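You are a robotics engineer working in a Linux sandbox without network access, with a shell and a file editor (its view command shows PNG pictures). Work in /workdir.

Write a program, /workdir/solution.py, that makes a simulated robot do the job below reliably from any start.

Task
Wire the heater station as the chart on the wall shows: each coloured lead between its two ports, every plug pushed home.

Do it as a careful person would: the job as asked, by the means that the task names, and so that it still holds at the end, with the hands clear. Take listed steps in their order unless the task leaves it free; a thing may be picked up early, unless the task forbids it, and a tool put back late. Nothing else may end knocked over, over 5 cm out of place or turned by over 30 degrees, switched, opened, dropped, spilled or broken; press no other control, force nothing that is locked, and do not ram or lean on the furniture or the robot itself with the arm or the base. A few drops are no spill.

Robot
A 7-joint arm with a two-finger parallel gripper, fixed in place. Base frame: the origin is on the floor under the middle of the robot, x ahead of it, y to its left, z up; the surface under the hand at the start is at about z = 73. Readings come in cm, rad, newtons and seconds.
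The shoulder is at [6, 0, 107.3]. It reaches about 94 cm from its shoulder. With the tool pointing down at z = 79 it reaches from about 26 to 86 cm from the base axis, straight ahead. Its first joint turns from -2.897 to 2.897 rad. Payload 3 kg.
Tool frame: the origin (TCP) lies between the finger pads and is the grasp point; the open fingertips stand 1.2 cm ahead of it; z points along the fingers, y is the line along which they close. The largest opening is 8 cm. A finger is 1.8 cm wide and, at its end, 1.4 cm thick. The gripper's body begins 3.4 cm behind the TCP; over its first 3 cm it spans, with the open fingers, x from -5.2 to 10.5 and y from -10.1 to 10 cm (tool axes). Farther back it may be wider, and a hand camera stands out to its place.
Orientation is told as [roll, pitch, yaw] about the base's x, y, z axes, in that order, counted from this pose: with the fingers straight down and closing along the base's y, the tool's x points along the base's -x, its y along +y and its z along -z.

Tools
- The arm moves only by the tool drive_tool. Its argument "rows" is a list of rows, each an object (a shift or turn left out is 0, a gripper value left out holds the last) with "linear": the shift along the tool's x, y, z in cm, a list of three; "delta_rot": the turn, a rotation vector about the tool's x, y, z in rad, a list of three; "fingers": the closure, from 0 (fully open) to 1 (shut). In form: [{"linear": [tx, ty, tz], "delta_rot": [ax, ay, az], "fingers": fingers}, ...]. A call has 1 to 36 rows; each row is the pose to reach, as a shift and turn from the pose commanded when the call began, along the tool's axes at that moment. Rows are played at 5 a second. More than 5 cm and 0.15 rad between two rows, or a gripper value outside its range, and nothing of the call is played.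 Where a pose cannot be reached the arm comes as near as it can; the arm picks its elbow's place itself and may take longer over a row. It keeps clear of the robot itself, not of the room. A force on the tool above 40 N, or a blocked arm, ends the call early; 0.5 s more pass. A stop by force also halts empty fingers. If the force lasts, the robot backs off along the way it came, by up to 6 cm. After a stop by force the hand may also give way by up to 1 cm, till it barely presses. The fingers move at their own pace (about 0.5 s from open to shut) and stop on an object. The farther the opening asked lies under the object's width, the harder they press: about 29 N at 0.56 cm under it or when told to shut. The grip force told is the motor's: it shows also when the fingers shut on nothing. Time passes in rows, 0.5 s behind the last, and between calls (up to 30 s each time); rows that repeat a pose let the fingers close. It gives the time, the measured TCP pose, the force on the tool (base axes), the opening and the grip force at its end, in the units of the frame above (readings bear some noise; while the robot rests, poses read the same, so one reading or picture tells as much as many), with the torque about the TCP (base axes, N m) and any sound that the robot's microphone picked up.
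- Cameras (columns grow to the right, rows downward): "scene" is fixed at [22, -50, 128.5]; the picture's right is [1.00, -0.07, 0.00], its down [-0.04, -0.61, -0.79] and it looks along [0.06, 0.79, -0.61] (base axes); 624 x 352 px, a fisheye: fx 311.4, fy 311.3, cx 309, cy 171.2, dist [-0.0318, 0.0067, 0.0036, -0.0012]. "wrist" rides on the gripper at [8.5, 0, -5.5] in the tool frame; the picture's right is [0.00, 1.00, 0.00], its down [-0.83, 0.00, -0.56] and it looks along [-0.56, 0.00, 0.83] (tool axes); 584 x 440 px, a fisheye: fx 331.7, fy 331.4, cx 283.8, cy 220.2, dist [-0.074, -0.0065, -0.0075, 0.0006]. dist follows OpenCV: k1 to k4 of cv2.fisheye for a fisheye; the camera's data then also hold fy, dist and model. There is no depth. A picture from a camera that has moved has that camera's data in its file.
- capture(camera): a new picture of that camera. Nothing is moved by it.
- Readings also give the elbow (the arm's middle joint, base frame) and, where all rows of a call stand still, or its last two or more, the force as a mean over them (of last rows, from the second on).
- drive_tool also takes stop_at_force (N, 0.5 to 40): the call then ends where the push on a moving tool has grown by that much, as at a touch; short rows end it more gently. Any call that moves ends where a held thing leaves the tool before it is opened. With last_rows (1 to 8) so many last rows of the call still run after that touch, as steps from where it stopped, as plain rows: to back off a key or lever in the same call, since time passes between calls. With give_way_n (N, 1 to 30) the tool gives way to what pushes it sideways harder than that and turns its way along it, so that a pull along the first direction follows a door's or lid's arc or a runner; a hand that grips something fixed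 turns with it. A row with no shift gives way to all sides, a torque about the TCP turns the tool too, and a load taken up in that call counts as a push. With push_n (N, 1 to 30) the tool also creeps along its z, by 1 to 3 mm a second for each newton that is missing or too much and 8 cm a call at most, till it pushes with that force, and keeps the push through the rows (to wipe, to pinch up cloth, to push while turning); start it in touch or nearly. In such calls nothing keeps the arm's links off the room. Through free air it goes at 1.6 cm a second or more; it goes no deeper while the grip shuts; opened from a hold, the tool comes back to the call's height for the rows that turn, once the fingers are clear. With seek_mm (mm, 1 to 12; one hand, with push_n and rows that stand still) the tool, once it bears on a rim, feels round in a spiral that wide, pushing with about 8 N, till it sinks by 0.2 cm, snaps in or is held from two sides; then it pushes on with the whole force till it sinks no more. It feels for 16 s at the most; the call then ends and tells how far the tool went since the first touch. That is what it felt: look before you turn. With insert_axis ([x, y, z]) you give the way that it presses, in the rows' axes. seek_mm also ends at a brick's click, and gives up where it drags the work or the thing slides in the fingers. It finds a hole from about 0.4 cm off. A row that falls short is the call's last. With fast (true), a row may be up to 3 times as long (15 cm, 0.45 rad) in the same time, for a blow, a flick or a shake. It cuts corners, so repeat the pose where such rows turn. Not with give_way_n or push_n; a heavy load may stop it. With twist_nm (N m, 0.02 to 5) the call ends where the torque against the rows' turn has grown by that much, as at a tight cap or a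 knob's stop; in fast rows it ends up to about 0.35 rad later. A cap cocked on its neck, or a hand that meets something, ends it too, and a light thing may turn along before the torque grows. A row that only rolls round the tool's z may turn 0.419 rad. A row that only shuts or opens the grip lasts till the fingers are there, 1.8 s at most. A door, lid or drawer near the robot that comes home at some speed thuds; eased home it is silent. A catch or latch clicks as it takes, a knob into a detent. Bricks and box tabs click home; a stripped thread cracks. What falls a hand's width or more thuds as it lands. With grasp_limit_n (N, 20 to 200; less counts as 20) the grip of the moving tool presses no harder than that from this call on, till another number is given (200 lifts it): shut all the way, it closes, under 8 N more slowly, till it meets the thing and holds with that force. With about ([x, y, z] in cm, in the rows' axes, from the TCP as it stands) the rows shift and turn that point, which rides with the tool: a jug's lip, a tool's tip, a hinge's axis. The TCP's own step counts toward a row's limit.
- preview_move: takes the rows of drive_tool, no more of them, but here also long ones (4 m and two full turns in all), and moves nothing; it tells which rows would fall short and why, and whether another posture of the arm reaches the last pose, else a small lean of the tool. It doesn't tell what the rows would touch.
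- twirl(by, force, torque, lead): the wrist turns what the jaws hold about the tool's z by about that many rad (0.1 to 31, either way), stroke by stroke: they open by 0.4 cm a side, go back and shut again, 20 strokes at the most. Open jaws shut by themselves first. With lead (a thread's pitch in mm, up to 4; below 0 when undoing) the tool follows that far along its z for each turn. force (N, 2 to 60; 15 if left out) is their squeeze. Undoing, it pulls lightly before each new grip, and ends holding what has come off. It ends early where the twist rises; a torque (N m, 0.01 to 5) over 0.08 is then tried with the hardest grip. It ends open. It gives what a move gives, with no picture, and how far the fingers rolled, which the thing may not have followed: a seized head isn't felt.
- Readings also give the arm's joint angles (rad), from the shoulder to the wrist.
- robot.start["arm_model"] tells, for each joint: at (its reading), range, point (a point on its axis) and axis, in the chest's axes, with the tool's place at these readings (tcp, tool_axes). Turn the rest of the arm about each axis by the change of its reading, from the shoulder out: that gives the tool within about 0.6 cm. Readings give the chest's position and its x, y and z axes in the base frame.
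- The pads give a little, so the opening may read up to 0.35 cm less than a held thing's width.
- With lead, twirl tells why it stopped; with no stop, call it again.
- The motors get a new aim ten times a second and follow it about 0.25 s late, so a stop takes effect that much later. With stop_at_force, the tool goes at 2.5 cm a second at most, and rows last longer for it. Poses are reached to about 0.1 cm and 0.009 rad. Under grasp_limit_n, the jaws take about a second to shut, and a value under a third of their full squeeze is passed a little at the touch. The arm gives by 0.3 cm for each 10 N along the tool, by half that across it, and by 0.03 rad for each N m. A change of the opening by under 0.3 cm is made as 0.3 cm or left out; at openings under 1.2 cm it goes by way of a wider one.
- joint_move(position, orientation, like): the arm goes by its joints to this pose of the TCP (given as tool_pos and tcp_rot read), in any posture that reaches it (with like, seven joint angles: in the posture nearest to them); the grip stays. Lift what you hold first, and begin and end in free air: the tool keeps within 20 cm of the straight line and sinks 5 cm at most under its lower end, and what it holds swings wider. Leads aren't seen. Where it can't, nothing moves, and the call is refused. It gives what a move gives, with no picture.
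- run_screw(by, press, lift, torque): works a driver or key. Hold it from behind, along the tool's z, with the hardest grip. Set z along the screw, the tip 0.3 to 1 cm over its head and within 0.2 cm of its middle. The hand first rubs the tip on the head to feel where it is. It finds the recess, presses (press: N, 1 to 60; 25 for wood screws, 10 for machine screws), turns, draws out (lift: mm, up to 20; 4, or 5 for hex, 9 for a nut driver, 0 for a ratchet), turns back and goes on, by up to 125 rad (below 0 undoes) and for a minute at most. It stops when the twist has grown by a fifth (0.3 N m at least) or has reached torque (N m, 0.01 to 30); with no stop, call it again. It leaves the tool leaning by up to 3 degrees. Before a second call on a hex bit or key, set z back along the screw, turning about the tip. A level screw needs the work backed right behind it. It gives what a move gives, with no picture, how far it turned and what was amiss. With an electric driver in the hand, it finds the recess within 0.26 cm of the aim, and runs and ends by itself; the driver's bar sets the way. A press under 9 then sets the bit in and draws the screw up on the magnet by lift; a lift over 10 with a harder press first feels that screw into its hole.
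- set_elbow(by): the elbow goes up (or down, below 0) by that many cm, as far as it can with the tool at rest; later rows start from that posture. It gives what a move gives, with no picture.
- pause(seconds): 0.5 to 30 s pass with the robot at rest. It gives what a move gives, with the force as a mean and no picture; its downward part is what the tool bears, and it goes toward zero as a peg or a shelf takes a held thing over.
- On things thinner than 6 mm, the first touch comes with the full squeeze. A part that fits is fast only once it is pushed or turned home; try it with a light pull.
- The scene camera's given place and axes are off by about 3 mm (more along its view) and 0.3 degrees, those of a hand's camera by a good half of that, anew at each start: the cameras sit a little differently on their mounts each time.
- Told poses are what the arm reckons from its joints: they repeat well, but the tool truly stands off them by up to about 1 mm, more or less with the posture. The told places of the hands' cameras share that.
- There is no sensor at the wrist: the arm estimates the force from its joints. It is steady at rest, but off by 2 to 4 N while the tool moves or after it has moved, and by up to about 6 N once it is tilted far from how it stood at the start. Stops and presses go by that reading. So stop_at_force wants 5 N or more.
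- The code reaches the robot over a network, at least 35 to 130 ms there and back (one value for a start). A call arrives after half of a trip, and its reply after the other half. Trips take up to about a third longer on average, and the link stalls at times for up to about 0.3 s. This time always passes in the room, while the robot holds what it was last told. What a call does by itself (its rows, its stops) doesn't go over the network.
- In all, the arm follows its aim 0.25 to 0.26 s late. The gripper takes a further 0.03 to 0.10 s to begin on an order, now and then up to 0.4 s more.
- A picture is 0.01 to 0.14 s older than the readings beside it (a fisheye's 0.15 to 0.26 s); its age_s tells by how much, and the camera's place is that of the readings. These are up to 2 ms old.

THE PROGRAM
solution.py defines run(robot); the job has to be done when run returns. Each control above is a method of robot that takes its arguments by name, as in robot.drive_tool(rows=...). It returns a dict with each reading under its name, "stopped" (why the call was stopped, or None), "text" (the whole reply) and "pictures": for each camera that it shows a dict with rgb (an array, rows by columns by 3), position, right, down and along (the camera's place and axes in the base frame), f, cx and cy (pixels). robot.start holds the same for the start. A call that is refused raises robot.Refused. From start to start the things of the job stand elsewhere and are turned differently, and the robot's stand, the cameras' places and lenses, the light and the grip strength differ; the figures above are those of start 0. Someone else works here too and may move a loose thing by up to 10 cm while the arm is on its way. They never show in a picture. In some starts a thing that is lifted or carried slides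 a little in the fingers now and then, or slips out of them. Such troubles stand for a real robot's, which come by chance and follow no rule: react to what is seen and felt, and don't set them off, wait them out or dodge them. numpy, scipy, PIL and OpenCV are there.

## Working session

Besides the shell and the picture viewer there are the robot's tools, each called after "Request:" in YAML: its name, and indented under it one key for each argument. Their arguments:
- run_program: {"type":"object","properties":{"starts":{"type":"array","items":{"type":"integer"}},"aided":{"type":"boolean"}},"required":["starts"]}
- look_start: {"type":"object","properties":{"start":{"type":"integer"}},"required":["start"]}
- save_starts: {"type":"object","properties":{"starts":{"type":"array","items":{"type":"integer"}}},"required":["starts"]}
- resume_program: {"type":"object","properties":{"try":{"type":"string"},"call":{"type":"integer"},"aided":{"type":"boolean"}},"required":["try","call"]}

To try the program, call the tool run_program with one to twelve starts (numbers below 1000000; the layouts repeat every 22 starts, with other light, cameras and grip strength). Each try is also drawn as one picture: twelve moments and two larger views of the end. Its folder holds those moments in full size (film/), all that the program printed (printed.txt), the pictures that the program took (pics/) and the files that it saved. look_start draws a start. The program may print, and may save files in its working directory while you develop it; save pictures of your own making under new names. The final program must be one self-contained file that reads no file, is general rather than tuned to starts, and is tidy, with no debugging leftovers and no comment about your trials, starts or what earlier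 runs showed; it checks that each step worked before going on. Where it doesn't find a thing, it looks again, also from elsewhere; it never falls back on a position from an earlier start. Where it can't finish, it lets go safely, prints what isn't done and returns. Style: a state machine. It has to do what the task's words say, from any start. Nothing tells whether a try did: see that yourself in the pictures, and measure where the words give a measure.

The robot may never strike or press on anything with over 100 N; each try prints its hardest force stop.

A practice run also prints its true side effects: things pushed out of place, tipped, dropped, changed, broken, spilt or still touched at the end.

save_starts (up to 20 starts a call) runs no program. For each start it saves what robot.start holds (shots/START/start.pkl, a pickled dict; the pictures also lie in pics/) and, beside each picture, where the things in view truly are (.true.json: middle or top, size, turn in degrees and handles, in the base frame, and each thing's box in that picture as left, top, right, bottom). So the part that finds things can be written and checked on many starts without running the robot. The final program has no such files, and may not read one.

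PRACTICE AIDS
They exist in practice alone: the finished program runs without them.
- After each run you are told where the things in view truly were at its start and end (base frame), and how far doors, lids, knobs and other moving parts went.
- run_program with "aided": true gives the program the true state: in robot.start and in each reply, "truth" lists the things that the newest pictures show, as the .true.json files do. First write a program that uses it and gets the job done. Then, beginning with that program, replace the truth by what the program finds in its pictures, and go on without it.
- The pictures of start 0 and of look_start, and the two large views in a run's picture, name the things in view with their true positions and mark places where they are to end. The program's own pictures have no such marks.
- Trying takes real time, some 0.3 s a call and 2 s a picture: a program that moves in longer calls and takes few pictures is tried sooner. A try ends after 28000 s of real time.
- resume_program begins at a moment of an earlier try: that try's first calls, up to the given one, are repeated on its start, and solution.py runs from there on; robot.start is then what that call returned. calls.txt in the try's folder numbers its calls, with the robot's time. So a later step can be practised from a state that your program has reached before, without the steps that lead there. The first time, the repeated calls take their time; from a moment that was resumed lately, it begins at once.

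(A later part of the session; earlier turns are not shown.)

Request:
run_program:
  starts: [19,2,3,6,8,9,11,12,15,16,18,20]

```text
start 19: the program ran to its end; ended at 1430 s after 813 calls; force stops 0; side effects: none; picture: runs/014_start19/film.png
truly, at the start (base frame, cm): red lead middle [72.1, -16.7, 73.4]; red plug middle [69.5, -4.3, 73.8], turned 13.0 degrees; red plug middle [74.0, -2.8, 73.8], turned -30.0 degrees; yellow lead middle [67.1, -28.0, 73.3]; yellow plug middle [64.4, -17.7, 73.6], turned -68.0 degrees; yellow plug middle [69.2, -17.6, 73.6], turned -129.0 degrees; blue lead middle [75.0, 23.5, 73.3]; blue plug middle [69.0, 11.2, 73.8], turned -165.0 degrees; blue plug middle [73.6, 9.8, 73.8], turned -33.0 degrees; green lead middle [62.0, 42.5, 73.3]; green plug middle [59.9, 32.1, 73.6], turned -136.0 degrees; green plug middle [64.7, 32.3, 73.6], turned -144.0 degrees; white lead middle [51.3, 14.2, 73.3]; white plug middle [47.9, -1.2, 73.7], turned -166.0 degrees; white plug middle [52.6, -1.6, 73.7], turned -11.0 degrees
truly, at the end (base frame, cm): red lead middle [72.8, 24.3, 75.9]; red plug middle [79.3, 11.6, 77.2], turned -90.0 degrees; red plug middle [79.3, 33.9, 77.2], turned -90.0 degrees; yellow lead middle [75.1, 24.3, 74.9]; yellow plug middle [78.5, 16.8, 77.2], turned -96.0 degrees; yellow plug middle [78.5, 27.9, 77.2], turned -91.0 degrees; blue lead middle [67.6, -9.3, 75.9]; blue plug middle [79.3, 1.2, 77.2], turned 90.0 degrees; blue plug middle [79.3, -21.1, 77.2], turned 90.0 degrees; green lead middle [68.8, -9.7, 74.9]; green plug middle [78.5, -15.1, 77.2], turned -76.0 degrees; green plug middle [78.5, -4.0, 77.2], turned -89.0 degrees; white lead middle [67.7, -11.6, 74.8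]; white plug middle [78.3, 6.4, 77.2], turned -89.0 degrees; white plug middle [78.0, -32.0, 77.2], turned -177.0 degrees
truly, parts that move: brown mailer left inner wall turns from 90 (shut) to 0 (open) degrees: 0 at the start, 0 to 0 on the way, 0 at the end
The chart shows, from left to right: red, yellow, yellow, red, white, blue, green, green, blue, white
LAY_ASIDE was cut short: stopped in row 15: the force on the tool changed by as much as was asked; the commanded pose now lies on the row's line, as far along as the tool got
All leads are wired as the chart shows.

start 2: the program ran to its end; ended at 1690 s after 949 calls; force stops 0; side effects: none; picture: runs/014_start2/film.png
truly, at the start (base frame, cm): red lead middle [77.2, -31.0, 73.3]; red plug middle [71.9, -19.9, 73.8], turned 32.0 degrees; red plug middle [75.7, -17.1, 73.8], turned -63.0 degrees; yellow lead middle [59.0, -50.6, 73.3]; yellow plug middle [63.0, -40.8, 73.6], turned -97.0 degrees; yellow plug middle [66.9, -43.5, 73.6], turned 172.0 degrees; blue lead middle [74.6, 11.5, 73.4]; blue plug middle [67.9, -0.3, 73.8], turned -38.0 degrees; blue plug middle [72.3, -2.1, 73.8], turned -33.0 degrees; green lead middle [68.1, 19.6, 73.3]; green plug middle [65.0, 9.5, 73.6], turned -127.0 degrees; green plug middle [69.8, 9.2, 73.6], turned -83.0 degrees; white lead middle [52.6, -0.4, 73.3]; white plug middle [53.4, -16.2, 73.7], turned -150.0 degrees; white plug middle [58.1, -15.2, 73.7], turned 4.0 degrees
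truly, at the end (base frame, cm): red lead middle [67.6, 12.2, 75.8]; red plug middle [79.3, 23.9, 77.2], turned 90.0 degrees; red plug middle [79.3, 1.6, 77.2], turned 88.0 degrees; yellow lead middle [68.8, 12.1, 75.1]; yellow plug middle [78.5, 17.9, 77.2], turned 98.0 degrees; yellow plug middle [78.5, 6.8, 77.2], turned 91.0 degrees; blue lead middle [67.2, -20.5, 74.8]; blue plug middle [79.3, -31.1, 77.2], turned -90.0 degrees; blue plug middle [79.3, -8.8, 77.2], turned 88.0 degrees; green lead middle [69.2, -20.1, 75.1]; green plug middle [78.5, -25.1, 77.2], turned 85.0 degrees; green plug middle [78.5, -14.0, 77.2], turned 87.0 degrees; white lead middle [66.7, -22.9, 74.7]; white plug middle [78.3, -3.6, 77.2], turned -91.0 degrees; white plug middle [78.3, -42.1, 77.2], turned -106.0 degrees
truly, parts that move: brown mailer left inner wall turns from 90 (shut) to 0 (open) degrees: 0 at the start, 0 to 0 on the way, 0 at the end; brown mailer left front ear turns from 90 (shut) to 0 (open) degrees: -0 at the start, -0 to -0 on the way, -0 at the end
The chart shows, from left to right: red, yellow, yellow, red, white, blue, green, green, blue, white
All leads are wired as the chart shows.

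start 3: the program ran to its end; ended at 1648 s after 913 calls; force stops 0; side effects: none; picture: runs/014_start3/film.png
truly, at the start (base frame, cm): red lead middle [71.4, -19.0, 73.3]; red plug middle [73.5, -5.4, 73.8], turned -28.0 degrees; red plug middle [78.0, -6.9, 73.8], turned -53.0 degrees; yellow lead middle [57.3, -37.9, 73.3]; yellow plug middle [55.3, -27.6, 73.6], turned -65.0 degrees; yellow plug middle [60.1, -27.7, 73.6], turned -155.0 degrees; blue lead middle [74.6, 22.7, 73.3]; blue plug middle [69.5, 10.1, 73.8], turned 177.0 degrees; blue plug middle [74.1, 8.7, 73.8], turned -21.0 degrees; green lead middle [66.8, 45.5, 73.3]; green plug middle [65.5, 35.0, 73.6], turned -132.0 degrees; green plug middle [70.3, 35.5, 73.6], turned -139.0 degrees; white lead middle [50.9, 3.0, 73.3]; white plug middle [57.0, -11.6, 73.7], turned -130.0 degrees; white plug middle [61.1, -9.1, 73.7], turned 24.0 degrees
truly, at the end (base frame, cm): red lead middle [68.7, 16.1, 76.6]; red plug middle [79.3, 6.6, 77.2], turned -90.0 degrees; red plug middle [79.3, 28.9, 77.2], turned -90.0 degrees; yellow lead middle [68.8, 17.2, 75.2]; yellow plug middle [78.5, 22.9, 77.2], turned 92.0 degrees; yellow plug middle [78.5, 11.8, 77.2], turned 92.0 degrees; blue lead middle [67.2, -15.2, 75.0]; blue plug middle [79.3, -26.1, 77.2], turned -89.0 degrees; blue plug middle [79.3, -3.8, 77.2], turned -90.0 degrees; green lead middle [69.1, -13.5, 76.3]; green plug middle [78.5, -9.0, 77.2], turned 92.0 degrees; green plug middle [78.5, -20.1, 77.2], turned -80.0 degrees; white lead middle [66.7, -17.8, 74.7]; white plug middle [78.3, -37.1, 77.2], turned -91.0 degrees; white plug middle [78.3, 1.4, 77.2], turned 89.0 degrees
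truly, parts that move: brown mailer left inner wall turns from 90 (shut) to 0 (open) degrees: 0 at the start, 0 to 0 on the way, 0 at the end
The chart shows, from left to right: red, yellow, yellow, red, white, blue, green, green, blue, white
The green lead is not as it was seen from above.
The green lead is not as it was seen from above.
All leads are wired as the chart shows.

start 6: the program ran to its end; ended at 1440 s after 827 calls; force stops 0; side effects: none; picture: runs/014_start6/film.png
truly, at the start (base frame, cm): red lead middle [63.8, -27.0, 73.3]; red plug middle [68.4, -14.0, 73.8], turned -38.0 degrees; red plug middle [72.6, -16.4, 73.8], turned -64.0 degrees; yellow lead middle [53.5, -27.6, 73.3]; yellow plug middle [47.4, -18.9, 73.6], turned -41.0 degrees; yellow plug middle [51.9, -17.1, 73.6], turned -130.0 degrees; blue lead middle [75.8, 16.5, 73.3]; blue plug middle [70.5, 4.0, 73.8], turned 177.0 degrees; blue plug middle [75.0, 2.6, 73.8], turned -23.0 degrees; green lead middle [59.8, 36.7, 73.3]; green plug middle [55.0, 27.3, 73.6], turned -151.0 degrees; green plug middle [59.7, 26.1, 73.6], turned -159.0 degrees; white lead middle [57.3, 6.0, 73.3]; white plug middle [53.0, -9.2, 73.7], turned -169.0 degrees; white plug middle [57.8, -9.8, 73.7], turned -15.0 degrees
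truly, at the end (base frame, cm): red lead middle [70.9, 18.1, 75.5]; red plug middle [79.3, 6.6, 77.2], turned -90.0 degrees; red plug middle [79.3, 28.9, 77.2], turned 89.0 degrees; yellow lead middle [68.8, 17.3, 74.9]; yellow plug middle [78.5, 22.9, 77.2], turned 92.0 degrees; yellow plug middle [78.5, 11.8, 77.2], turned 93.0 degrees; blue lead middle [68.8, -14.8, 75.6]; blue plug middle [79.3, -26.1, 77.2], turned -90.0 degrees; blue plug middle [79.3, -3.8, 77.2], turned -90.0 degrees; green lead middle [75.2, -12.6, 74.8]; green plug middle [78.5, -9.0, 77.2], turned 90.0 degrees; green plug middle [78.5, -20.1, 77.2], turned 88.0 degrees; white lead middle [68.8, -17.6, 74.4]; white plug middle [78.3, 1.4, 77.2], turned -92.0 degrees; white plug middle [78.3, -37.1, 77.2], turned 99.0 degrees
truly, parts that move: brown mailer left inner wall turns from 90 (shut) to 0 (open) degrees: 0 at the start, 0 to 0 on the way, 0 at the end; brown mailer left front ear turns from 90 (shut) to 0 (open) degrees: -0 at the start, -0 to -0 on the way, -0 at the end; brown mailer left wall top turns from 90 (shut) to 0 (open) degrees: 0 at the start, 0 to 0 on the way, 0 at the end
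The chart shows, from left to right: red, yellow, yellow, red, white, blue, green, green, blue, white
Something is in the way of the fingers at the blue lead.
All leads are wired as the chart shows.

start 8: the program ran to its end; ended at 1412 s after 777 calls; force stops 0; side effects: none; picture: runs/014_start8/film.png
truly, at the start (base frame, cm): red lead middle [73.2, -31.6, 73.3]; red plug middle [67.9, -18.9, 73.8], turned 3.0 degrees; red plug middle [72.5, -17.8, 73.8], turned -21.0 degrees; yellow lead middle [61.6, -35.5, 73.3]; yellow plug middle [58.9, -25.3, 73.6], turned -61.0 degrees; yellow plug middle [63.7, -25.1, 73.6], turned -151.0 degrees; blue lead middle [74.6, 27.0, 73.3]; blue plug middle [69.2, 14.4, 73.8], turned -162.0 degrees; blue plug middle [73.9, 13.3, 73.8], turned -30.0 degrees; green lead middle [65.1, 37.4, 73.3]; green plug middle [60.1, 28.0, 73.6], turned -153.0 degrees; green plug middle [64.8, 26.8, 73.6], turned -160.0 degrees; white lead middle [51.6, 14.0, 73.3]; white plug middle [49.4, -1.7, 73.7], turned -161.0 degrees; white plug middle [54.2, -1.6, 73.7], turned -7.0 degrees
truly, at the end (base frame, cm): red lead middle [72.6, 19.4, 74.6]; red plug middle [79.3, 6.6, 77.2], turned -90.0 degrees; red plug middle [79.3, 28.9, 77.2], turned -91.0 degrees; yellow lead middle [75.1, 19.3, 74.9]; yellow plug middle [78.5, 11.8, 77.2], turned 91.0 degrees; yellow plug middle [78.5, 22.9, 77.2], turned -90.0 degrees; blue lead middle [67.3, -15.1, 74.9]; blue plug middle [79.3, -26.1, 77.2], turned -89.0 degrees; blue plug middle [79.3, -3.8, 77.2], turned -91.0 degrees; green lead middle [75.2, -12.6, 74.9]; green plug middle [78.5, -9.0, 77.2], turned 91.0 degrees; green plug middle [78.5, -20.1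, 77.2], turned 89.0 degrees; white lead middle [66.7, -17.9, 74.8]; white plug middle [78.3, -37.1, 77.2], turned 85.0 degrees; white plug middle [78.3, 1.4, 77.2], turned -112.0 degrees
truly, parts that move: brown mailer left inner wall turns from 90 (shut) to 0 (open) degrees: 0 at the start, 0 to 0 on the way, 0 at the end; brown mailer left front ear turns from 90 (shut) to 0 (open) degrees: -0 at the start, -0 to -0 on the way, -0 at the end
The chart shows, from left to right: red, yellow, yellow, red, white, blue, green, green, blue, white
All leads are wired as the chart shows.

start 9: the program ran to its end; ended at 1406 s after 795 calls; force stops 0; side effects: none; picture: runs/014_start9/film.png
truly, at the start (base frame, cm): red lead middle [71.0, -27.2, 73.3]; red plug middle [72.4, -13.4, 73.8], turned -26.0 degrees; red plug middle [77.0, -14.8, 73.8], turned -50.0 degrees; yellow lead middle [56.8, -48.1, 73.3]; yellow plug middle [60.5, -38.2, 73.6], turned -96.0 degrees; yellow plug middle [64.5, -40.9, 73.6], turned 174.0 degrees; blue lead middle [67.0, 14.3, 73.3]; blue plug middle [69.2, 0.7, 73.8], turned -130.0 degrees; blue plug middle [73.7, 2.3, 73.8], turned 2.0 degrees; green lead middle [45.5, 24.2, 73.3]; green plug middle [50.1, 14.6, 73.6], turned -99.0 degrees; green plug middle [53.8, 17.6, 73.6], turned -107.0 degrees; white lead middle [45.0, 3.5, 73.3]; white plug middle [47.4, -12.1, 73.7], turned -144.0 degrees; white plug middle [51.9, -10.6, 73.7], turned 10.0 degrees
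truly, at the end (base frame, cm): red lead middle [72.1, 14.5, 74.7]; red plug middle [79.3, 23.9, 77.2], turned -81.0 degrees; red plug middle [79.3, 1.6, 77.2], turned -90.0 degrees; yellow lead middle [75.3, 14.0, 75.7]; yellow plug middle [78.5, 6.8, 77.2], turned 93.0 degrees; yellow plug middle [78.5, 17.9, 77.2], turned 90.0 degrees; blue lead middle [70.6, -17.5, 76.0]; blue plug middle [79.3, -31.1, 77.2], turned -90.0 degrees; blue plug middle [79.3, -8.8, 77.2], turned -92.0 degrees; green lead middle [69.8, -16.9, 75.6]; green plug middle [78.5, -14.0, 77.2], turned 90.0 degrees; green plug middle [78.5, -25.1, 77.2], turned 88.0 degrees; white lead middle [68.7, -22.7, 74.4]; white plug middle [78.3, -3.6, 77.2], turned -81.0 degrees; white plug middle [78.3, -42.1, 77.2], turned -86.0 degrees
truly, parts that move: brown mailer left inner wall turns from 90 (shut) to 0 (open) degrees: 0 at the start, 0 to 0 on the way, 0 at the end; brown mailer left back ear turns from 90 (shut) to 0 (open) degrees: 0 at the start, 0 to 0 on the way, 0 at the end; brown mailer left front ear turns from 90 (shut) to 0 (open) degrees: -0 at the start, -0 to -0 on the way, -0 at the end
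The chart shows, from left to right: red, yellow, yellow, red, white, blue, green, green, blue, white
All leads are wired as the chart shows.

start 11: the program ran to its end; ended at 1406 s after 778 calls; force stops 0; side effects: none; picture: runs/014_start11/film.png
truly, at the start (base frame, cm): red lead middle [70.3, -32.0, 73.3]; red plug middle [70.7, -18.1, 73.8], turned -37.0 degrees; red plug middle [74.7, -20.6, 73.8], turned -159.0 degrees; yellow lead middle [65.7, -41.0, 73.3]; yellow plug middle [59.2, -32.7, 73.6], turned -45.0 degrees; yellow plug middle [63.5, -30.6, 73.6], turned -125.0 degrees; blue lead middle [66.0, 13.5, 73.3]; blue plug middle [68.3, -0.4, 73.8], turned -133.0 degrees; blue plug middle [72.2, 2.3, 73.8], turned 29.0 degrees; green lead middle [59.9, 21.8, 73.3]; green plug middle [58.4, 11.3, 73.6], turned -116.0 degrees; green plug middle [63.1, 11.7, 73.6], turned -108.0 degrees; white lead middle [52.2, 0.0, 73.3]; white plug middle [58.5, -14.5, 73.7], turned -130.0 degrees; white plug middle [62.5, -11.9, 73.7], turned 25.0 degrees
truly, at the end (base frame, cm): red lead middle [67.5, 13.0, 74.8]; red plug middle [79.3, 1.6, 77.2], turned 90.0 degrees; red plug middle [79.3, 23.9, 77.2], turned -90.0 degrees; yellow lead middle [68.8, 12.2, 75.0]; yellow plug middle [78.5, 17.9, 77.2], turned 87.0 degrees; blue lead middle [67.4, -19.1, 74.9]; blue plug middle [79.3, -31.1, 77.2], turned 89.0 degrees; blue plug middle [79.3, -8.8, 77.2], turned -90.0 degrees; green lead middle [75.1, -17.7, 74.8]; green plug middle [78.5, -25.1, 77.2], turned 89.0 degrees; white lead middle [66.7, -23.0, 74.7]; white plug middle [78.3, -42.1, 77.2], turned -90.0 degrees; white plug middle [78.3, -3.6, 77.2], turned 90.0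 degrees
truly, parts that move: brown mailer left inner wall turns from 90 (shut) to 0 (open) degrees: 0 at the start, 0 to 0 on the way, 0 at the end; brown mailer left wall top turns from 90 (shut) to 0 (open) degrees: 0 at the start, 0 to 0 on the way, 0 at the end; brown mailer left outer wall turns from 90 (shut) to 0 (open) degrees: 0 at the start, 0 to 0 on the way, 0 at the end; brown mailer left front ear turns from 90 (shut) to 0 (open) degrees: -0 at the start, -0 to -0 on the way, -0 at the end
The chart shows, from left to right: red, yellow, yellow, red, white, blue, green, green, blue, white
All leads are wired as the chart shows.

start 12: the program ran to its end; ended at 1185 s after 685 calls; force stops 0; side effects: none; picture: runs/014_start12/film.png
truly, at the start (base frame, cm): red lead middle [63.1, -20.8, 73.3]; red plug middle [66.3, -7.1, 73.8], turned -36.0 degrees; red plug middle [70.3, -9.7, 73.8], turned -92.0 degrees; yellow lead middle [60.3, -36.5, 73.3]; yellow plug middle [53.1, -28.8, 73.6], turned -39.0 degrees; yellow plug middle [57.2, -26.4, 73.6], turned -134.0 degrees; blue lead middle [69.7, 25.4, 73.3]; blue plug middle [65.5, 12.0, 73.8], turned -164.0 degrees; blue plug middle [70.2, 12.2, 73.8], turned -3.0 degrees; green lead middle [61.0, 39.8, 73.3]; green plug middle [63.2, 29.4, 73.6], turned -96.0 degrees; green plug middle [67.6, 31.5, 73.6], turned -39.0 degrees; white lead middle [49.6, -0.4, 73.3]; white plug middle [51.0, -16.1, 73.7], turned -148.0 degrees; white plug middle [55.6, -15.0, 73.7], turned 6.0 degrees
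truly, at the end (base frame, cm): red lead middle [68.7, 17.8, 75.7]; red plug middle [79.3, 6.6, 77.2], turned -120.0 degrees; red plug middle [79.3, 28.9, 77.2], turned -89.0 degrees; yellow lead middle [68.8, 17.9, 75.4]; yellow plug middle [78.5, 11.8, 77.2], turned -90.0 degrees; yellow plug middle [78.5, 22.9, 77.2], turned -89.0 degrees; blue lead middle [72.9, -12.8, 75.8]; blue plug middle [79.3, -26.1, 77.2], turned 91.0 degrees; blue plug middle [79.3, -3.8, 77.2], turned -91.0 degrees; green lead middle [68.8, -14.5, 75.0]; green plug middle [78.5, -20.1, 77.2], turned 88.0 degrees; green plug middle [78.5, -9.0, 77.2], turned -88.0 degrees; white lead middle [67.9, -17.9, 74.7]; white plug middle [78.3, 1.4, 77.2], turned -90.0 degrees; white plug middle [78.3, -37.1, 77.2], turned -128.0 degrees
truly, parts that move: brown mailer left inner wall turns from 90 (shut) to 0 (open) degrees: 0 at the start, 0 to 0 on the way, 0 at the end; brown mailer left wall top turns from 90 (shut) to 0 (open) degrees: 0 at the start, 0 to 0 on the way, 0 at the end; brown mailer left front ear turns from 90 (shut) to 0 (open) degrees: -0 at the start, -0 to -0 on the way, -0 at the end
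The chart shows, from left to right: red, yellow, yellow, red, white, blue, green, green, blue, white
All leads are wired as the chart shows.

start 15: the program ran to its end; ended at 1817 s after 1036 calls; force stops 0; side effects: none; picture: runs/014_start15/film.png
truly, at the start (base frame, cm): red lead middle [74.0, -20.3, 73.3]; red plug middle [72.8, -6.5, 73.8], turned -14.0 degrees; red plug middle [77.6, -6.9, 73.8], turned -39.0 degrees; yellow lead middle [53.9, -18.7, 73.3]; yellow plug middle [46.1, -11.5, 73.6], turned -28.0 degrees; yellow plug middle [50.1, -8.8, 73.6], turned -118.0 degrees; blue lead middle [76.7, 31.4, 73.3]; blue plug middle [72.8, 18.5, 73.8], turned -179.0 degrees; blue plug middle [77.4, 17.4, 73.8], turned -18.0 degrees; green lead middle [57.7, 33.4, 73.3]; green plug middle [53.4, 23.7, 73.6], turned -149.0 degrees; green plug middle [58.1, 22.8, 73.6], turned -156.0 degrees; white lead middle [46.3, 16.7, 73.3]; white plug middle [46.9, 0.9, 73.7], turned -151.0 degrees; white plug middle [51.6, 1.8, 73.7], turned 3.0 degrees
truly, at the end (base frame, cm): red lead middle [67.9, 21.2, 75.5]; red plug middle [79.3, 33.9, 77.2], turned 92.0 degrees; yellow lead middle [68.9, 22.2, 75.6]; yellow plug middle [78.5, 27.9, 77.2], turned 135.0 degrees; blue lead middle [67.9, -10.1, 75.4]; blue plug middle [79.3, 1.2, 77.2], turned 90.0 degrees; blue plug middle [79.3, -21.1, 77.2], turned -90.0 degrees; green lead middle [70.1, -6.9, 76.2]; green plug middle [78.5, -4.0, 77.2], turned 90.0 degrees; green plug middle [78.5, -15.1, 77.2], turned -66.0 degrees; white lead middle [66.8, -12.0, 74.5]; white plug middle [78.3, 6.4, 77.2], turned -88.0 degrees; white plug middle [78.1, -32.0, 77.2], turned -81.0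 degrees
truly, parts that move: brown mailer left inner wall turns from 90 (shut) to 0 (open) degrees: 0 at the start, 0 to 0 on the way, 0 at the end; brown mailer left wall top turns from 90 (shut) to 0 (open) degrees: 0 at the start, 0 to 0 on the way, 0 at the end; brown mailer left outer wall turns from 90 (shut) to 0 (open) degrees: 0 at the start, 0 to 0 on the way, 0 at the end; brown mailer left front ear turns from 90 (shut) to 0 (open) degrees: -0 at the start, -0 to -0 on the way, -0 at the end; brown mailer left back ear turns from 90 (shut) to 0 (open) degrees: 0 at the start, 0 to 0 on the way, 0 at the end
The chart shows, from left to right: red, yellow, yellow, red, white, blue, green, green, blue, white
The yellow lead is not as it was seen from above.
The yellow lead is not as it was seen from above.
The yellow lead is not as it was seen from above.
The blue lead is not as it was seen from above.
LAY_ASIDE was cut short: stopped in row 13: the force on the tool changed by as much as was asked; the commanded pose now lies on the row's line, as far along as the tool got
All leads are wired as the chart shows.

start 16: the program ran to its end; ended at 1538 s after 910 calls; force stops 0; side effects: none; picture: runs/014_start16/film.png
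truly, at the start (base frame, cm): red lead middle [62.7, -31.7, 73.3]; red plug middle [65.3, -18.1, 73.8], turned -23.0 degrees; red plug middle [69.7, -19.8, 73.8], turned -88.0 degrees; yellow lead middle [52.8, -36.3, 73.3]; yellow plug middle [47.4, -27.2, 73.6], turned -57.0 degrees; yellow plug middle [52.0, -25.7, 73.6], turned -123.0 degrees; blue lead middle [62.4, 9.2, 73.3]; blue plug middle [68.4, -3.2, 73.8], turned -113.0 degrees; blue plug middle [72.2, -0.5, 73.8], turned 18.0 degrees; green lead middle [55.4, 25.9, 73.3]; green plug middle [50.1, 16.8, 73.6], turned -140.0 degrees; green plug middle [54.7, 15.4, 73.6], turned -152.0 degrees; white lead middle [54.9, -13.9, 73.3]; white plug middle [58.8, -29.2, 73.7], turned -114.0 degrees; white plug middle [63.4, -27.2, 73.8], turned 128.0 degrees
truly, at the end (base frame, cm): red lead middle [68.9, 14.1, 74.6]; red plug middle [79.3, 1.6, 77.2], turned -90.0 degrees; red plug middle [79.3, 23.9, 77.2], turned -93.0 degrees; yellow lead middle [70.1, 12.7, 76.4]; yellow plug middle [78.4, 6.8, 77.2], turned 100.0 degrees; yellow plug middle [78.5, 17.9, 77.2], turned 92.0 degrees; blue lead middle [70.0, -19.2, 75.1]; blue plug middle [79.3, -31.1, 77.2], turned -90.0 degrees; blue plug middle [79.3, -8.8, 77.2], turned -90.0 degrees; green lead middle [68.9, -19.7, 74.9]; green plug middle [78.5, -25.1, 77.2], turned -89.0 degrees; green plug middle [78.5, -14.0, 77.2], turned -89.0 degrees; white lead middle [67.2, -23.5, 74.6]; white plug middle [78.3, -3.6, 77.2], turned 91.0 degrees; white plug middle [78.3, -42.1, 77.2], turned -85.0 degrees
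truly, parts that move: brown mailer left inner wall turns from 90 (shut) to 0 (open) degrees: 0 at the start, 0 to 0 on the way, 0 at the end
The chart shows, from left to right: red, yellow, yellow, red, white, blue, green, green, blue, white
No yellow plug is in port 2.
LAY_ASIDE was cut short: stopped in row 19: the force on the tool changed by as much as was asked; the commanded pose now lies on the row's line, as far along as the tool got
The blue lead is not as it was seen from above.
All leads are wired as the chart shows.

start 18: the program ran to its end; ended at 1542 s after 835 calls; force stops 0; side effects: none; picture: runs/014_start18/film.png
truly, at the start (base frame, cm): red lead middle [67.7, -33.8, 73.3]; red plug middle [69.7, -19.8, 73.8], turned -32.0 degrees; red plug middle [73.9, -22.1, 73.8], turned -83.0 degrees; yellow lead middle [57.1, -48.8, 73.3]; yellow plug middle [58.5, -38.3, 73.6], turned -91.0 degrees; yellow plug middle [63.0, -40.0, 73.6], turned 176.0 degrees; blue lead middle [76.4, 12.3, 73.3]; blue plug middle [71.5, -0.1, 73.8], turned 176.0 degrees; blue plug middle [76.0, -1.7, 73.8], turned -24.0 degrees; green lead middle [64.5, 29.6, 73.3]; green plug middle [57.4, 21.7, 73.6], turned -166.0 degrees; green plug middle [61.6, 19.4, 73.6], turned -174.0 degrees; white lead middle [58.8, -2.8, 73.3]; white plug middle [59.8, -18.6, 73.7], turned -149.0 degrees; white plug middle [64.5, -17.6, 73.7], turned 5.0 degrees
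truly, at the end (base frame, cm): red lead middle [67.5, 8.2, 74.9]; red plug middle [79.3, -3.4, 77.2], turned 153.0 degrees; red plug middle [79.3, 18.9, 77.2], turned -89.0 degrees; yellow lead middle [68.8, 7.2, 75.2]; yellow plug middle [78.5, 12.9, 77.2], turned -97.0 degrees; yellow plug middle [78.5, 1.8, 77.2], turned 97.0 degrees; blue lead middle [72.1, -24.7, 77.9]; blue plug middle [79.3, -36.1, 77.2], turned 90.0 degrees; blue plug middle [79.3, -13.8, 77.2], turned -91.0 degrees; green lead middle [75.1, -22.6, 74.9]; green plug middle [78.5, -19.0, 77.2], turned 89.0 degrees; green plug middle [78.5, -30.1, 77.2], turned 89.0 degrees; white lead middle [68.9, -27.6, 74.3]; white plug middle [78.3, -8.6, 77.2], turned -86.0 degrees; white plug middle [78.3, -47.1, 77.2], turned 95.0 degrees
truly, parts that move: brown mailer left inner wall turns from 90 (shut) to 0 (open) degrees: 0 at the start, 0 to 0 on the way, 0 at the end
The chart shows, from left to right: red, yellow, yellow, red, white, blue, green, green, blue, white
All leads are wired as the chart shows.

start 20: the program ran to its end; ended at 1478 s after 806 calls; force stops 0; side effects: none; picture: runs/014_start20/film.png
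truly, at the start (base frame, cm): red lead middle [77.3, -17.3, 73.3]; red plug middle [72.9, -5.3, 73.8], turned 22.0 degrees; red plug middle [77.2, -3.2, 73.8], turned -114.0 degrees; yellow lead middle [61.5, -36.4, 73.3]; yellow plug middle [56.5, -27.1, 73.6], turned -47.0 degrees; yellow plug middle [61.1, -25.8, 73.6], turned -137.0 degrees; blue lead middle [74.9, 22.8, 73.3]; blue plug middle [71.9, 9.7, 73.8], turned -175.0 degrees; blue plug middle [76.6, 9.0, 73.8], turned -13.0 degrees; green lead middle [65.4, 31.3, 73.3]; green plug middle [57.3, 24.5, 73.6], turned -174.0 degrees; green plug middle [61.2, 21.6, 73.6], turned 178.0 degrees; white lead middle [55.1, 8.9, 73.3]; white plug middle [55.5, -6.9, 73.7], turned -152.0 degrees; white plug middle [60.2, -6.1, 73.7], turned 2.0 degrees
truly, at the end (base frame, cm): red lead middle [67.3, 23.7, 75.1]; red plug middle [79.3, 33.9, 77.2], turned -92.0 degrees; red plug middle [79.3, 11.6, 77.2], turned -91.0 degrees; yellow lead middle [68.8, 22.2, 75.1]; yellow plug middle [78.5, 27.9, 77.2], turned 90.0 degrees; yellow plug middle [78.5, 16.8, 77.2], turned 92.0 degrees; blue lead middle [68.3, -8.7, 75.6]; blue plug middle [79.3, 1.2, 77.2], turned 91.0 degrees; blue plug middle [79.3, -21.1, 77.2], turned 88.0 degrees; green lead middle [69.7, -9.5, 75.4]; green plug middle [78.5, -4.0, 77.2], turned 90.0 degrees; green plug middle [78.5, -15.1, 77.2], turned -72.0 degrees; white lead middle [66.6, -12.5, 74.7]; white plug middle [78.3, -32.1, 77.2], turned -87.0 degrees; white plug middle [78.3, 6.4, 77.2], turned -48.0 degrees
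truly, parts that move: brown mailer left inner wall turns from 90 (shut) to 0 (open) degrees: 0 at the start, 0 to 0 on the way, 0 at the end
The chart shows, from left to right: red, yellow, yellow, red, white, blue, green, green, blue, white
All leads are wired as the chart shows.
```

```bash
cd /workdir/dev; for s in 19 15 20; do echo == $s; grep -n "PUSH\|fit_seated\|fit_held\|heard: s" ../runs/014_start$s/dbg.txt | grep -A14 "white centre" | cut -c1-230 | head -24; done
```

```text
== 19
237:[661 1201s]    fit_held_plug white centre [-0.4   0.    1.03] exp [-0.4   0.    1.03] pitch 17.4 exp 22.0 share 1.00
238:[663 1204s] AIM -> PUSH  cpu 0.1
239:[670 1214s]     drive_tool stopped: None heard: snap [77.58, -32.14, 78.01] [-8.8, 4.9, 0.9] 1.24 [-0.599, 1.042, 0.213, 1.319, -0.075, 0.527, -0.454]
240:[673 1218s] PUSH -> RELEASE 1.56:0* 1.26:1 0.97:1 0.78:3 0.53:7 0.40:12 -0.02:10* -0.09:14* -0.11:22* -0.11:13* lat [6.74 3.06] cpu 0.0
244:[679 1225s]    fit_seated_plug white gap 0.00 share 0.88
277:[764 1374s]    fit_held_plug white centre [-0.36  0.    1.08] exp [-0.34 -0.    1.04] pitch 19.6 exp 20.2 share 1.00
278:[766 1376s] AIM -> PUSH  cpu 0.1
279:[773 1386s]     drive_tool stopped: None heard: snap [77.52, 6.38, 78.04] [-9.3, 1.2, -0.6] 1.28 [0.234, 0.841, -0.138, 1.735, 0.211, 0.236, -0.042]
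280:[776 1390s] PUSH -> RELEASE 1.54:0* 1.24:0 0.97:-1 0.76:3 0.53:6 0.41:10 0.04:9* -0.09:12* -0.09:23* -0.09:13* lat [-0.01  4.46] cpu 0.0
282:[780 1395s]    fit_seated_plug white gap -0.02 share 0.86
287:[784 1401s]    fit_seated_plug red gap -0.02 share 0.86
288:[786 1402s]    fit_seated_plug yellow gap -0.03 share 0.84
289:[788 1405s]    fit_seated_plug yellow gap 0.01 share 0.86
290:[790 1406s]    fit_seated_plug red gap -0.02 share 0.84
291:[792 1408s]    fit_seated_plug white gap 0.01 share 0.89
292:[794 1410s]    fit_seated_plug blue gap 0.01 share 0.88
293:[796 1412s]    fit_seated_plug green gap -0.02 share 0.86
294:[798 1414s]    fit_seated_plug green gap 0.02 share 0.86
297:[802 1418s]    fit_seated_plug blue gap -0.01 share 0.88
300:[806 1422s]    fit_seated_plug white gap 0.25 share 0.48
== 15
308:[880 1592s]    fit_held_plug white centre [-0.38  0.    1.02] exp [-0.36  0.    1.01] pitch 20.4 exp 20.4 share 1.00
309:[882 1594s] AIM -> PUSH  cpu 0.1
310:[889 1603s]     drive_tool stopped: None heard: snap [77.5, -32.11, 78.03] [-10.3, 1.9, 3.2] 1.26 [-0.627, 1.033, 0.244, 1.368, -0.063, 0.45, -0.483]
311:[891 1606s] PUSH -> RELEASE 1.51:0* 1.25:-0 0.94:0 0.77:5 0.58:7 0.46:12 0.08:11* -0.01:16* -0.01:12* lat [0.94 4.41] cpu 0.0
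315:[897 1613s]    fit_seated_plug white gap -0.02 share 0.84
350:[992 1767s]    fit_held_plug white centre [-0.29  0.    1.15] exp [-0.33 -0.    1.03] pitch 22.1 exp 18.1 share 1.00
351:[994 1769s] AIM -> PUSH  cpu 0.1
352:[1001 1779s]     drive_tool stopped: None heard: snap [77.5, 6.43, 78.08] [-7.6, 2.1, 3.8] 1.26 [0.264, 0.843, -0.157, 1.754, 0.302, 0.176, -0.108]
353:[1003 1781s] PUSH -> RELEASE 1.43:0* 1.14:-0 0.92:1 0.72:5 0.51:8 0.37:14 0.03:8* -0.04:15* -0.04:10* lat [-0.51  3.79] cpu 0.0
357:[1009 1788s]    fit_seated_plug white gap 0.00 share 0.88
362:[1013 1793s]    fit_seated_plug red gap -0.04 share 0.89
363:[1015 1794s]    fit_seated_plug yellow gap 0.03 share 0.86
364:[1017 1796s]    fit_seated_plug yellow gap -0.01 share 0.86
365:[1019 1798s]    fit_seated_plug red gap -0.06 share 0.86
366:[1021 1800s]    fit_seated_plug white gap -0.04 share 0.88
367:[1023 1802s]    fit_seated_plug blue gap -0.01 share 0.80
368:[1025 1803s]    fit_seated_plug green gap -0.05 share 0.86
369:[1027 1805s]    fit_seated_plug green gap 0.03 share 0.84
370:[1029 1807s]    fit_seated_plug blue gap 0.03 share 0.88
371:[1031 1809s]    fit_seated_plug white gap 0.10 share 0.47
== 20
241:[710 1338s]    fit_held_plug white centre [-0.66  0.    1.04] exp [-0.45  0.    0.88] pitch 21.6 exp 22.2 share 0.98
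242:[712 1340s] AIM -> PUSH  cpu 0.1
243:[719 1350s]     drive_tool stopped: None heard: snap [77.34, -32.14, 77.82] [-9.3, 6.0, 2.9] 1.27 [-0.581, 1.019, 0.185, 1.393, 0.058, 0.408, -0.565]
244:[722 1355s] PUSH -> RELEASE 1.48:0* 1.17:0 0.90:0 0.67:2 0.48:6 0.33:12 -0.06:8* -0.10:14* -0.11:23* -0.11:14* lat [7.94 5.3 ] cpu 0.0
246:[726 1360s]    fit_seated_plug white gap 0.01 share 0.84
258:[759 1422s]    fit_held_plug white centre [-0.53  0.    1.13] exp [-0.34  0.    1.07] pitch 19.1 exp 20.2 share 1.00
259:[761 1424s] AIM -> PUSH  cpu 0.1
260:[769 1436s]     drive_tool stopped: None heard: snap [77.53, 6.39, 77.99] [-11.8, 2.1, 4.1] 1.24 [0.414, 0.88, -0.316, 1.7, 0.572, 0.3, -0.274]
261:[771 1439s] PUSH -> RELEASE 1.53:0* 1.27:-0 0.99:-1 0.73:1 0.54:5 0.38:10 0.24:14 -0.13:11* -0.13:19* -0.13:10* lat [2.07 3.85] cpu 0.0
265:[777 1446s]    fit_seated_plug white gap -0.03 share 0.88
270:[781 1451s]    fit_seated_plug red gap -0.03 share 0.88
273:[785 1455s]    fit_seated_plug yellow gap -0.04 share 0.86
276:[789 1459s]    fit_seated_plug yellow gap -0.02 share 0.88
277:[791 1461s]    fit_seated_plug red gap -0.01 share 0.86
278:[793 1463s]    fit_seated_plug white gap -0.03 share 0.88
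279:[795 1465s]    fit_seated_plug blue gap 0.02 share 0.84
280:[797 1467s]    fit_seated_plug green gap -0.02 share 0.88
281:[799 1469s]    fit_seated_plug green gap 0.08 share 0.86
282:[801 1471s]    fit_seated_plug blue gap -0.01 share 0.86
283:[803 1473s]    fit_seated_plug white gap -0.03 share 0.88
```

```bash
cd /workdir/dev && sed -n 244,310p ../runs/014_start19/dbg.txt | cut -c1-250; echo; sed -n 315,380p ../runs/014_start15/dbg.txt | grep -v "fit_seated_plug [rygb]" | cut -c1-250
```

```text
[679 1225s]    fit_seated_plug white gap 0.00 share 0.88
[679 1225s] CHECK_PORT -> SURVEY  cpu 0.1
[681 1227s]     set_elbow stopped: None heard: None [76.25, -32.08, 87.01] [-0.3, -0.8, -1.1] 2.75 [-0.649, 0.819, 0.251, 1.503, -0.042, 0.529, -0.471]
[682 1228s]     pause stopped: None heard: None [76.25, -32.08, 87.01] [-0.5, -0.7, -1.3] 2.75 [-0.649, 0.819, 0.251, 1.503, -0.042, 0.529, -0.471]
[691 1242s]     set_elbow stopped: None heard: None [51.72, 37.15, 104.95] [0.5, 1.1, -0.1] 7.99 [0.278, 0.222, 0.41, 1.84, 0.0, 1.208, 0.682]
[692 1243s]     pause stopped: None heard: None [51.71, 37.16, 104.95] [0.6, 0.8, 0.3] 7.99 [0.278, 0.222, 0.412, 1.84, -0.002, 1.21, 0.684]
[693 1243s]    look_over_bench white:
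[693 1243s] SURVEY -> SURVEY  cpu 0.8
[695 1245s]     set_elbow stopped: None heard: None [51.71, 37.16, 104.95] [0.5, 0.9, 0.5] 7.99 [0.278, 0.222, 0.412, 1.84, -0.002, 1.21, 0.684]
[696 1246s]     pause stopped: None heard: None [51.71, 37.16, 104.95] [0.2, 0.9, 0.4] 7.99 [0.278, 0.222, 0.412, 1.84, -0.002, 1.21, 0.684]
[705 1257s]    look_over_bench white:
[706 1257s] SURVEY -> GRASP white cord fwd=True [ 49.42 -23.1   74.51] h -19 cost 13.6 o 2.8 port None cpu 1.5
[718 1278s]    sink_to 0.05 [ 49.33 -23.14  74.56] j [-1.012, 0.709, 0.649, 2.412, 0.948, -0.384, -1.237]
[719 1280s] GRASP -> LAY_ASIDE w 0.23 fz 0 -0 -1 -2 -2 -1 cpu 0.4
[719 1280s]    landing [49.68 -4.09] 137
[720 1287s]     drive_tool stopped: stopped in row 15: the force on the tool changed by as much as was asked; the commanded pose now lies on the row's line, as far along as the tool got heard: None [53.15, -16.55, 82.8] [3.9, -2.5, -1.5] 0.25 [-0.714
[720 1287s] PRINT LAY_ASIDE was cut short: stopped in row 15: the force on the tool changed by as much as was asked; the commanded pose now lies on the row's line, as far along as the tool got
[724 1296s] RECOVER -> SURVEY  cpu 0.0
[726 1297s]     set_elbow stopped: None heard: None [53.04, -16.51, 87.02] [2.2, -2.2, -3.3] 2.81 [-0.719, 0.216, 0.326, 2.412, 0.559, 0.545, -1.915]
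[727 1298s]     pause stopped: None heard: None [53.04, -16.51, 87.02] [2.2, -2.4, -3.1] 2.81 [-0.719, 0.216, 0.326, 2.412, 0.559, 0.545, -1.915]
[736 1312s]     set_elbow stopped: None heard: None [51.78, 37.15, 104.94] [-1.0, 1.1, 0.0] 7.94 [-0.005, 0.265, 0.723, 1.84, -0.091, 1.208, 0.749]
[737 1313s]     pause stopped: None heard: None [51.78, 37.15, 104.94] [-1.0, 1.3, 0.1] 7.94 [-0.005, 0.265, 0.723, 1.84, -0.091, 1.208, 0.749]
[738 1313s]    look_over_bench white:(34 -24 h163 s1.5)
[739 1313s] SURVEY -> GRASP white plug fwd=True [ 34.48 -23.75  74.58] h 163 cost 2.6 o 2.8 port 4 cpu 0.8
[742 1321s]     joint_move stopped: None heard: None [34.54, -23.66, 100.05] [-2.1, 0.1, -1.1] 7.94 [-0.143, -0.281, -0.482, 2.491, -0.241, 1.248, -3.325]
[748 1331s]     set_elbow stopped: None heard: None [34.46, -23.73, 78.11] [-0.8, 2.7, 1.7] 2.84 [-0.18, 0.326, -0.436, 2.571, 0.07, 0.611, -3.477]
[749 1332s]     pause stopped: None heard: None [34.46, -23.73, 78.11] [-0.9, 2.9, 1.6] 2.84 [-0.18, 0.326, -0.436, 2.573, 0.07, 0.611, -3.477]
[750 1332s]    fit_lying_plug white [ 34.01 -23.43  73.7 ] h 158 p -0.4 share 0.67 from [ 33.83 -23.48  73.7 ] 160
[757 1342s]    sink_to 0.00 [ 34.62 -23.72  74.58] j [-0.307, 0.429, -0.307, 2.541, 0.098, 0.525, -3.459]
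[758 1344s] GRASP -> CARRY w 1.28 fz 0 1 1 1 2 2 cpu 0.3
[761 1370s]     set_elbow stopped: None heard: None [70.75, 6.44, 83.04] [-0.9, 1.7, -0.9] 1.28 [0.29, 0.586, -0.166, 2.059, 0.22, 0.162, -0.037]
[762 1371s]     pause stopped: None heard: None [70.78, 6.38, 83.03] [-0.7, 1.4, -1.0] 1.28 [0.291, 0.586, -0.168, 2.059, 0.22, 0.164, -0.037]
[762 1371s] CARRY -> AIM  cpu 0.0
[764 1374s]    fit_held_plug white centre [-0.36  0.    1.08] exp [-0.34 -0.    1.04] pitch 19.6 exp 20.2 share 1.00
[766 1376s] AIM -> PUSH  cpu 0.1
[773 1386s]     drive_tool stopped: None heard: snap [77.52, 6.38, 78.04] [-9.3, 1.2, -0.6] 1.28 [0.234, 0.841, -0.138, 1.735, 0.211, 0.236, -0.042]
[776 1390s] PUSH -> RELEASE 1.54:0* 1.24:0 0.97:-1 0.76:3 0.53:6 0.41:10 0.04:9* -0.09:12* -0.09:23* -0.09:13* lat [-0.01  4.46] cpu 0.0
[778 1394s] RELEASE -> CHECK_PORT  cpu 0.0
[780 1395s]    fit_seated_plug white gap -0.02 share 0.86
[780 1395s] CHECK_PORT -> SURVEY  cpu 0.1
[780 1395s] SURVEY -> INSPECT  cpu 0.0
[782 1400s]     set_elbow stopped: None heard: None [76.4, 33.86, 86.11] [0.0, 2.1, -0.2] 2.77 [0.49, 0.846, -0.037, 1.438, -0.246, 0.559, 0.663]
[783 1401s]     pause stopped: None heard: None [76.39, 33.87, 86.11] [0.2, 2.2, -0.3] 2.77 [0.49, 0.846, -0.035, 1.44, -0.244, 0.559, 0.661]
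[784 1401s]    fit_seated_plug red gap -0.02 share 0.86
[786 1402s]    fit_seated_plug yellow gap -0.03 share 0.84
[788 1405s]    fit_seated_plug yellow gap 0.01 share 0.86
[790 1406s]    fit_seated_plug red gap -0.02 share 0.84
[792 1408s]    fit_seated_plug white gap 0.01 share 0.89
[794 1410s]    fit_seated_plug blue gap 0.01 share 0.88
[796 1412s]    fit_seated_plug green gap -0.02 share 0.86
[798 1414s]    fit_seated_plug green gap 0.02 share 0.86
[800 1417s]     set_elbow stopped: None heard: None [76.23, -21.09, 86.05] [0.0, 1.7, -0.2] 2.77 [-0.497, 0.716, 0.216, 1.721, -0.052, 0.386, -0.311]
[801 1418s]     pause stopped: None heard: None [76.23, -21.09, 86.05] [0.0, 1.8, -0.4] 2.77 [-0.497, 0.716, 0.216, 1.721, -0.052, 0.386, -0.312]
[802 1418s]    fit_seated_plug blue gap -0.01 share 0.88
[804 1421s]     set_elbow stopped: None heard: None [76.2, -32.19, 86.07] [1.0, 0.1, 0.4] 2.77 [-0.644, 0.833, 0.243, 1.504, -0.024, 0.508, -0.485]
[805 1422s]     pause stopped: None heard: None [76.2, -32.19, 86.06] [0.8, 0.4, 0.5] 2.77 [-0.644, 0.833, 0.243, 1.504, -0.024, 0.508, -0.485]
[806 1422s]    fit_seated_plug white gap 0.25 share 0.48
[808 1424s]     set_elbow stopped: None heard: None [73.7, -30.65, 85.97] [1.0, 1.6, -0.9] 2.77 [-0.674, 0.756, 0.267, 1.655, -0.051, 0.443, -0.459]
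[809 1426s]     pause stopped: None heard: None [73.7, -30.65, 85.97] [1.1, 1.6, -0.7] 2.77 [-0.674, 0.756, 0.267, 1.655, -0.051, 0.443, -0.459]
[810 1426s]    fit_seated_plug white gap 0.25 share 0.72
[810 1426s] INSPECT -> FINISH  cpu 1.0
[813 1430s] PRINT All leads are wired as the chart shows.
[813 1430s] FINISH -> DONE  cpu 0.0

[897 1613s]    fit_seated_plug white gap -0.02 share 0.84
[897 1613s] CHECK_PORT -> SURVEY  cpu 0.1
[899 1614s]     set_elbow stopped: None heard: None [76.27, -32.01, 86.99] [1.1, 0.4, -0.6] 2.74 [-0.661, 0.82, 0.265, 1.506, -0.042, 0.524, -0.478]
[900 1615s]     pause stopped: None heard: None [76.27, -32.01, 86.99] [1.1, 0.4, -0.6] 2.74 [-0.661, 0.82, 0.265, 1.506, -0.042, 0.524, -0.478]
[909 1628s]     set_elbow stopped: None heard: None [51.76, 37.12, 105.0] [1.5, 0.3, 0.6] 7.99 [0.291, 0.22, 0.393, 1.836, 0.005, 1.211, 0.675]
[910 1629s]     pause stopped: None heard: None [51.75, 37.12, 104.99] [1.1, 0.0, 0.3] 7.99 [0.291, 0.222, 0.394, 1.836, 0.003, 1.211, 0.677]
[911 1629s]    look_over_bench white:
[911 1629s] SURVEY -> SURVEY  cpu 0.8
[913 1632s]     set_elbow stopped: None heard: None [51.76, 37.12, 105.0] [1.2, 0.0, 0.3] 7.99 [0.291, 0.222, 0.394, 1.836, 0.003, 1.211, 0.677]
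[914 1633s]     pause stopped: None heard: None [51.76, 37.12, 105.0] [1.3, -0.1, 0.3] 7.99 [0.291, 0.222, 0.394, 1.836, 0.003, 1.211, 0.677]
[923 1643s]    look_over_bench white:
[924 1643s] SURVEY -> GRASP white cord fwd=True [ 48.86 -23.08  74.51] h -18 cost 13.6 o 2.8 port None cpu 1.4
[936 1663s]    sink_to -0.04 [ 50.04 -23.47  74.47] j [-0.386, 0.607, 0.051, 2.182, 2.005, -0.01, -2.059]
[937 1665s] GRASP -> LAY_ASIDE w 0.26 fz 0 -1 -0 -1 -1 -1 cpu 0.4
[937 1665s]    landing [49.7 -4.1] 137
[938 1671s]     drive_tool stopped: stopped in row 13: the force on the tool changed by as much as was asked; the commanded pose now lies on the row's line, as far along as the tool got heard: None [53.15, -17.61, 82.48] [5.2, -1.3, 0.0] 0.26 [-0.497
[938 1671s] PRINT LAY_ASIDE was cut short: stopped in row 13: the force on the tool changed by as much as was asked; the commanded pose now lies on the row's line, as far along as the tool got
[942 1679s] RECOVER -> SURVEY  cpu 0.0
[952 1693s]     set_elbow stopped: None heard: None [51.71, 37.17, 104.99] [0.6, 0.3, 1.0] 7.99 [0.234, 0.222, 0.457, 1.843, -0.014, 1.203, 0.7]
[953 1694s]     pause stopped: None heard: None [51.71, 37.17, 104.99] [0.6, 0.3, 1.0] 7.99 [0.234, 0.222, 0.457, 1.843, -0.014, 1.203, 0.7]
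[954 1694s]    look_over_bench white:
[954 1694s] SURVEY -> SURVEY  cpu 0.7
[956 1696s]     set_elbow stopped: None heard: None [51.71, 37.17, 104.99] [0.6, 0.4, 1.1] 7.99 [0.234, 0.222, 0.457, 1.843, -0.014, 1.203, 0.7]
[957 1697s]     pause stopped: None heard: None [51.71, 37.17, 104.99] [0.6, 0.4, 1.0] 7.99 [0.234, 0.222, 0.457, 1.843, -0.014, 1.203, 0.7]
[966 1707s]    look_over_bench white:(29 -22 h160 s1.2)
[967 1707s] SURVEY -> GRASP white plug fwd=True [ 29.28 -22.6   74.58] h 160 cost 2.6 o 2.8 port 4 cpu 0.8
[970 1715s]     joint_move stopped: None heard: None [29.34, -22.68, 99.95] [2.2, 0.4, -0.3] 7.99 [-0.199, -0.442, -0.497, 2.621, -0.305, 1.276, -3.266]
[976 1725s]     set_elbow stopped: None heard: None [29.37, -22.25, 78.12] [1.5, 1.0, 1.0] 2.81 [-0.18, 0.248, -0.496, 2.719, 0.087, 0.546, -3.447]
[977 1726s]     pause stopped: None heard: None [29.37, -22.25, 78.12] [1.5, 1.0, 1.1] 2.81 [-0.18, 0.248, -0.496, 2.719, 0.087, 0.546, -3.447]
[978 1726s]    fit_lying_plug white [ 29.1  -21.94  73.77] h 154 p 3.7 share 0.56 from [ 28.77 -21.91  73.7 ] 153
[985 1736s]    sink_to 0.03 [ 29.69 -22.26  74.61] j [-0.269, 0.384, -0.379, 2.663, 0.148, 0.49, -3.471]
[986 1737s] GRASP -> CARRY w 1.26 fz 0 0 -1 -0 -1 -2 cpu 0.4
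[989 1763s]     set_elbow stopped: None heard: None [70.75, 6.5, 83.0] [1.5, 2.0, 1.1] 1.26 [0.33, 0.593, -0.197, 2.058, 0.305, 0.161, -0.105]
[990 1764s]     pause stopped: None heard: None [70.75, 6.47, 83.01] [1.3, 1.8, 1.3] 1.26 [0.332, 0.593, -0.199, 2.058, 0.307, 0.161, -0.103]
[990 1764s] CARRY -> AIM  cpu 0.0
[992 1767s]    fit_held_plug white centre [-0.29  0.    1.15] exp [-0.33 -0.    1.03] pitch 22.1 exp 18.1 share 1.00
[994 1769s] AIM -> PUSH  cpu 0.1
[1001 1779s]     drive_tool stopped: None heard: snap [77.5, 6.43, 78.08] [-7.6, 2.1, 3.8] 1.26 [0.264, 0.843, -0.157, 1.754, 0.302, 0.176, -0.108]
[1003 1781s] PUSH -> RELEASE 1.43:0* 1.14:-0 0.92:1 0.72:5 0.51:8 0.37:14 0.03:8* -0.04:15* -0.04:10* lat [-0.51  3.79] cpu 0.0
[1005 1785s] RELEASE -> CHECK_PORT  cpu 0.0
[1007 1787s]     set_elbow stopped: None heard: None [76.19, 6.42, 85.99] [3.3, 2.0, 0.6] 2.77 [0.328, 0.648, -0.232, 1.854, 0.257, 0.314, -0.063]
[1008 1788s]     pause stopped: None heard: None [76.19, 6.42, 85.99] [3.4, 1.9, 0.5] 2.77 [0.328, 0.648, -0.232, 1.854, 0.257, 0.314, -0.063]
[1009 1788s]    fit_seated_plug white gap 0.00 share 0.88
[1009 1788s] CHECK_PORT -> SURVEY  cpu 0.1
[1009 1788s] SURVEY -> INSPECT  cpu 0.0
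[1011 1792s]     set_elbow stopped: None heard: None [76.16, 33.82, 86.03] [1.9, 1.9, 1.0] 2.77 [0.609, 0.846, -0.18, 1.461, -0.065, 0.534, 0.559]
[1012 1793s]     pause stopped: None heard: None [76.14, 33.82, 86.04] [1.8, 2.0, 0.9] 2.77 [0.607, 0.846, -0.18, 1.461, -0.063, 0.534, 0.559]
[1021 1800s]    fit_seated_plug white gap -0.04 share 0.88
[1031 1809s]    fit_seated_plug white gap 0.10 share 0.47
[1033 1810s]    fit_seated_plug white gap 0.14 share 0.61
[1033 1810s] INSPECT -> FINISH  cpu 1.1
[1036 1817s] PRINT All leads are wired as the chart shows.
[1036 1817s] FINISH -> DONE  cpu 0.0
```

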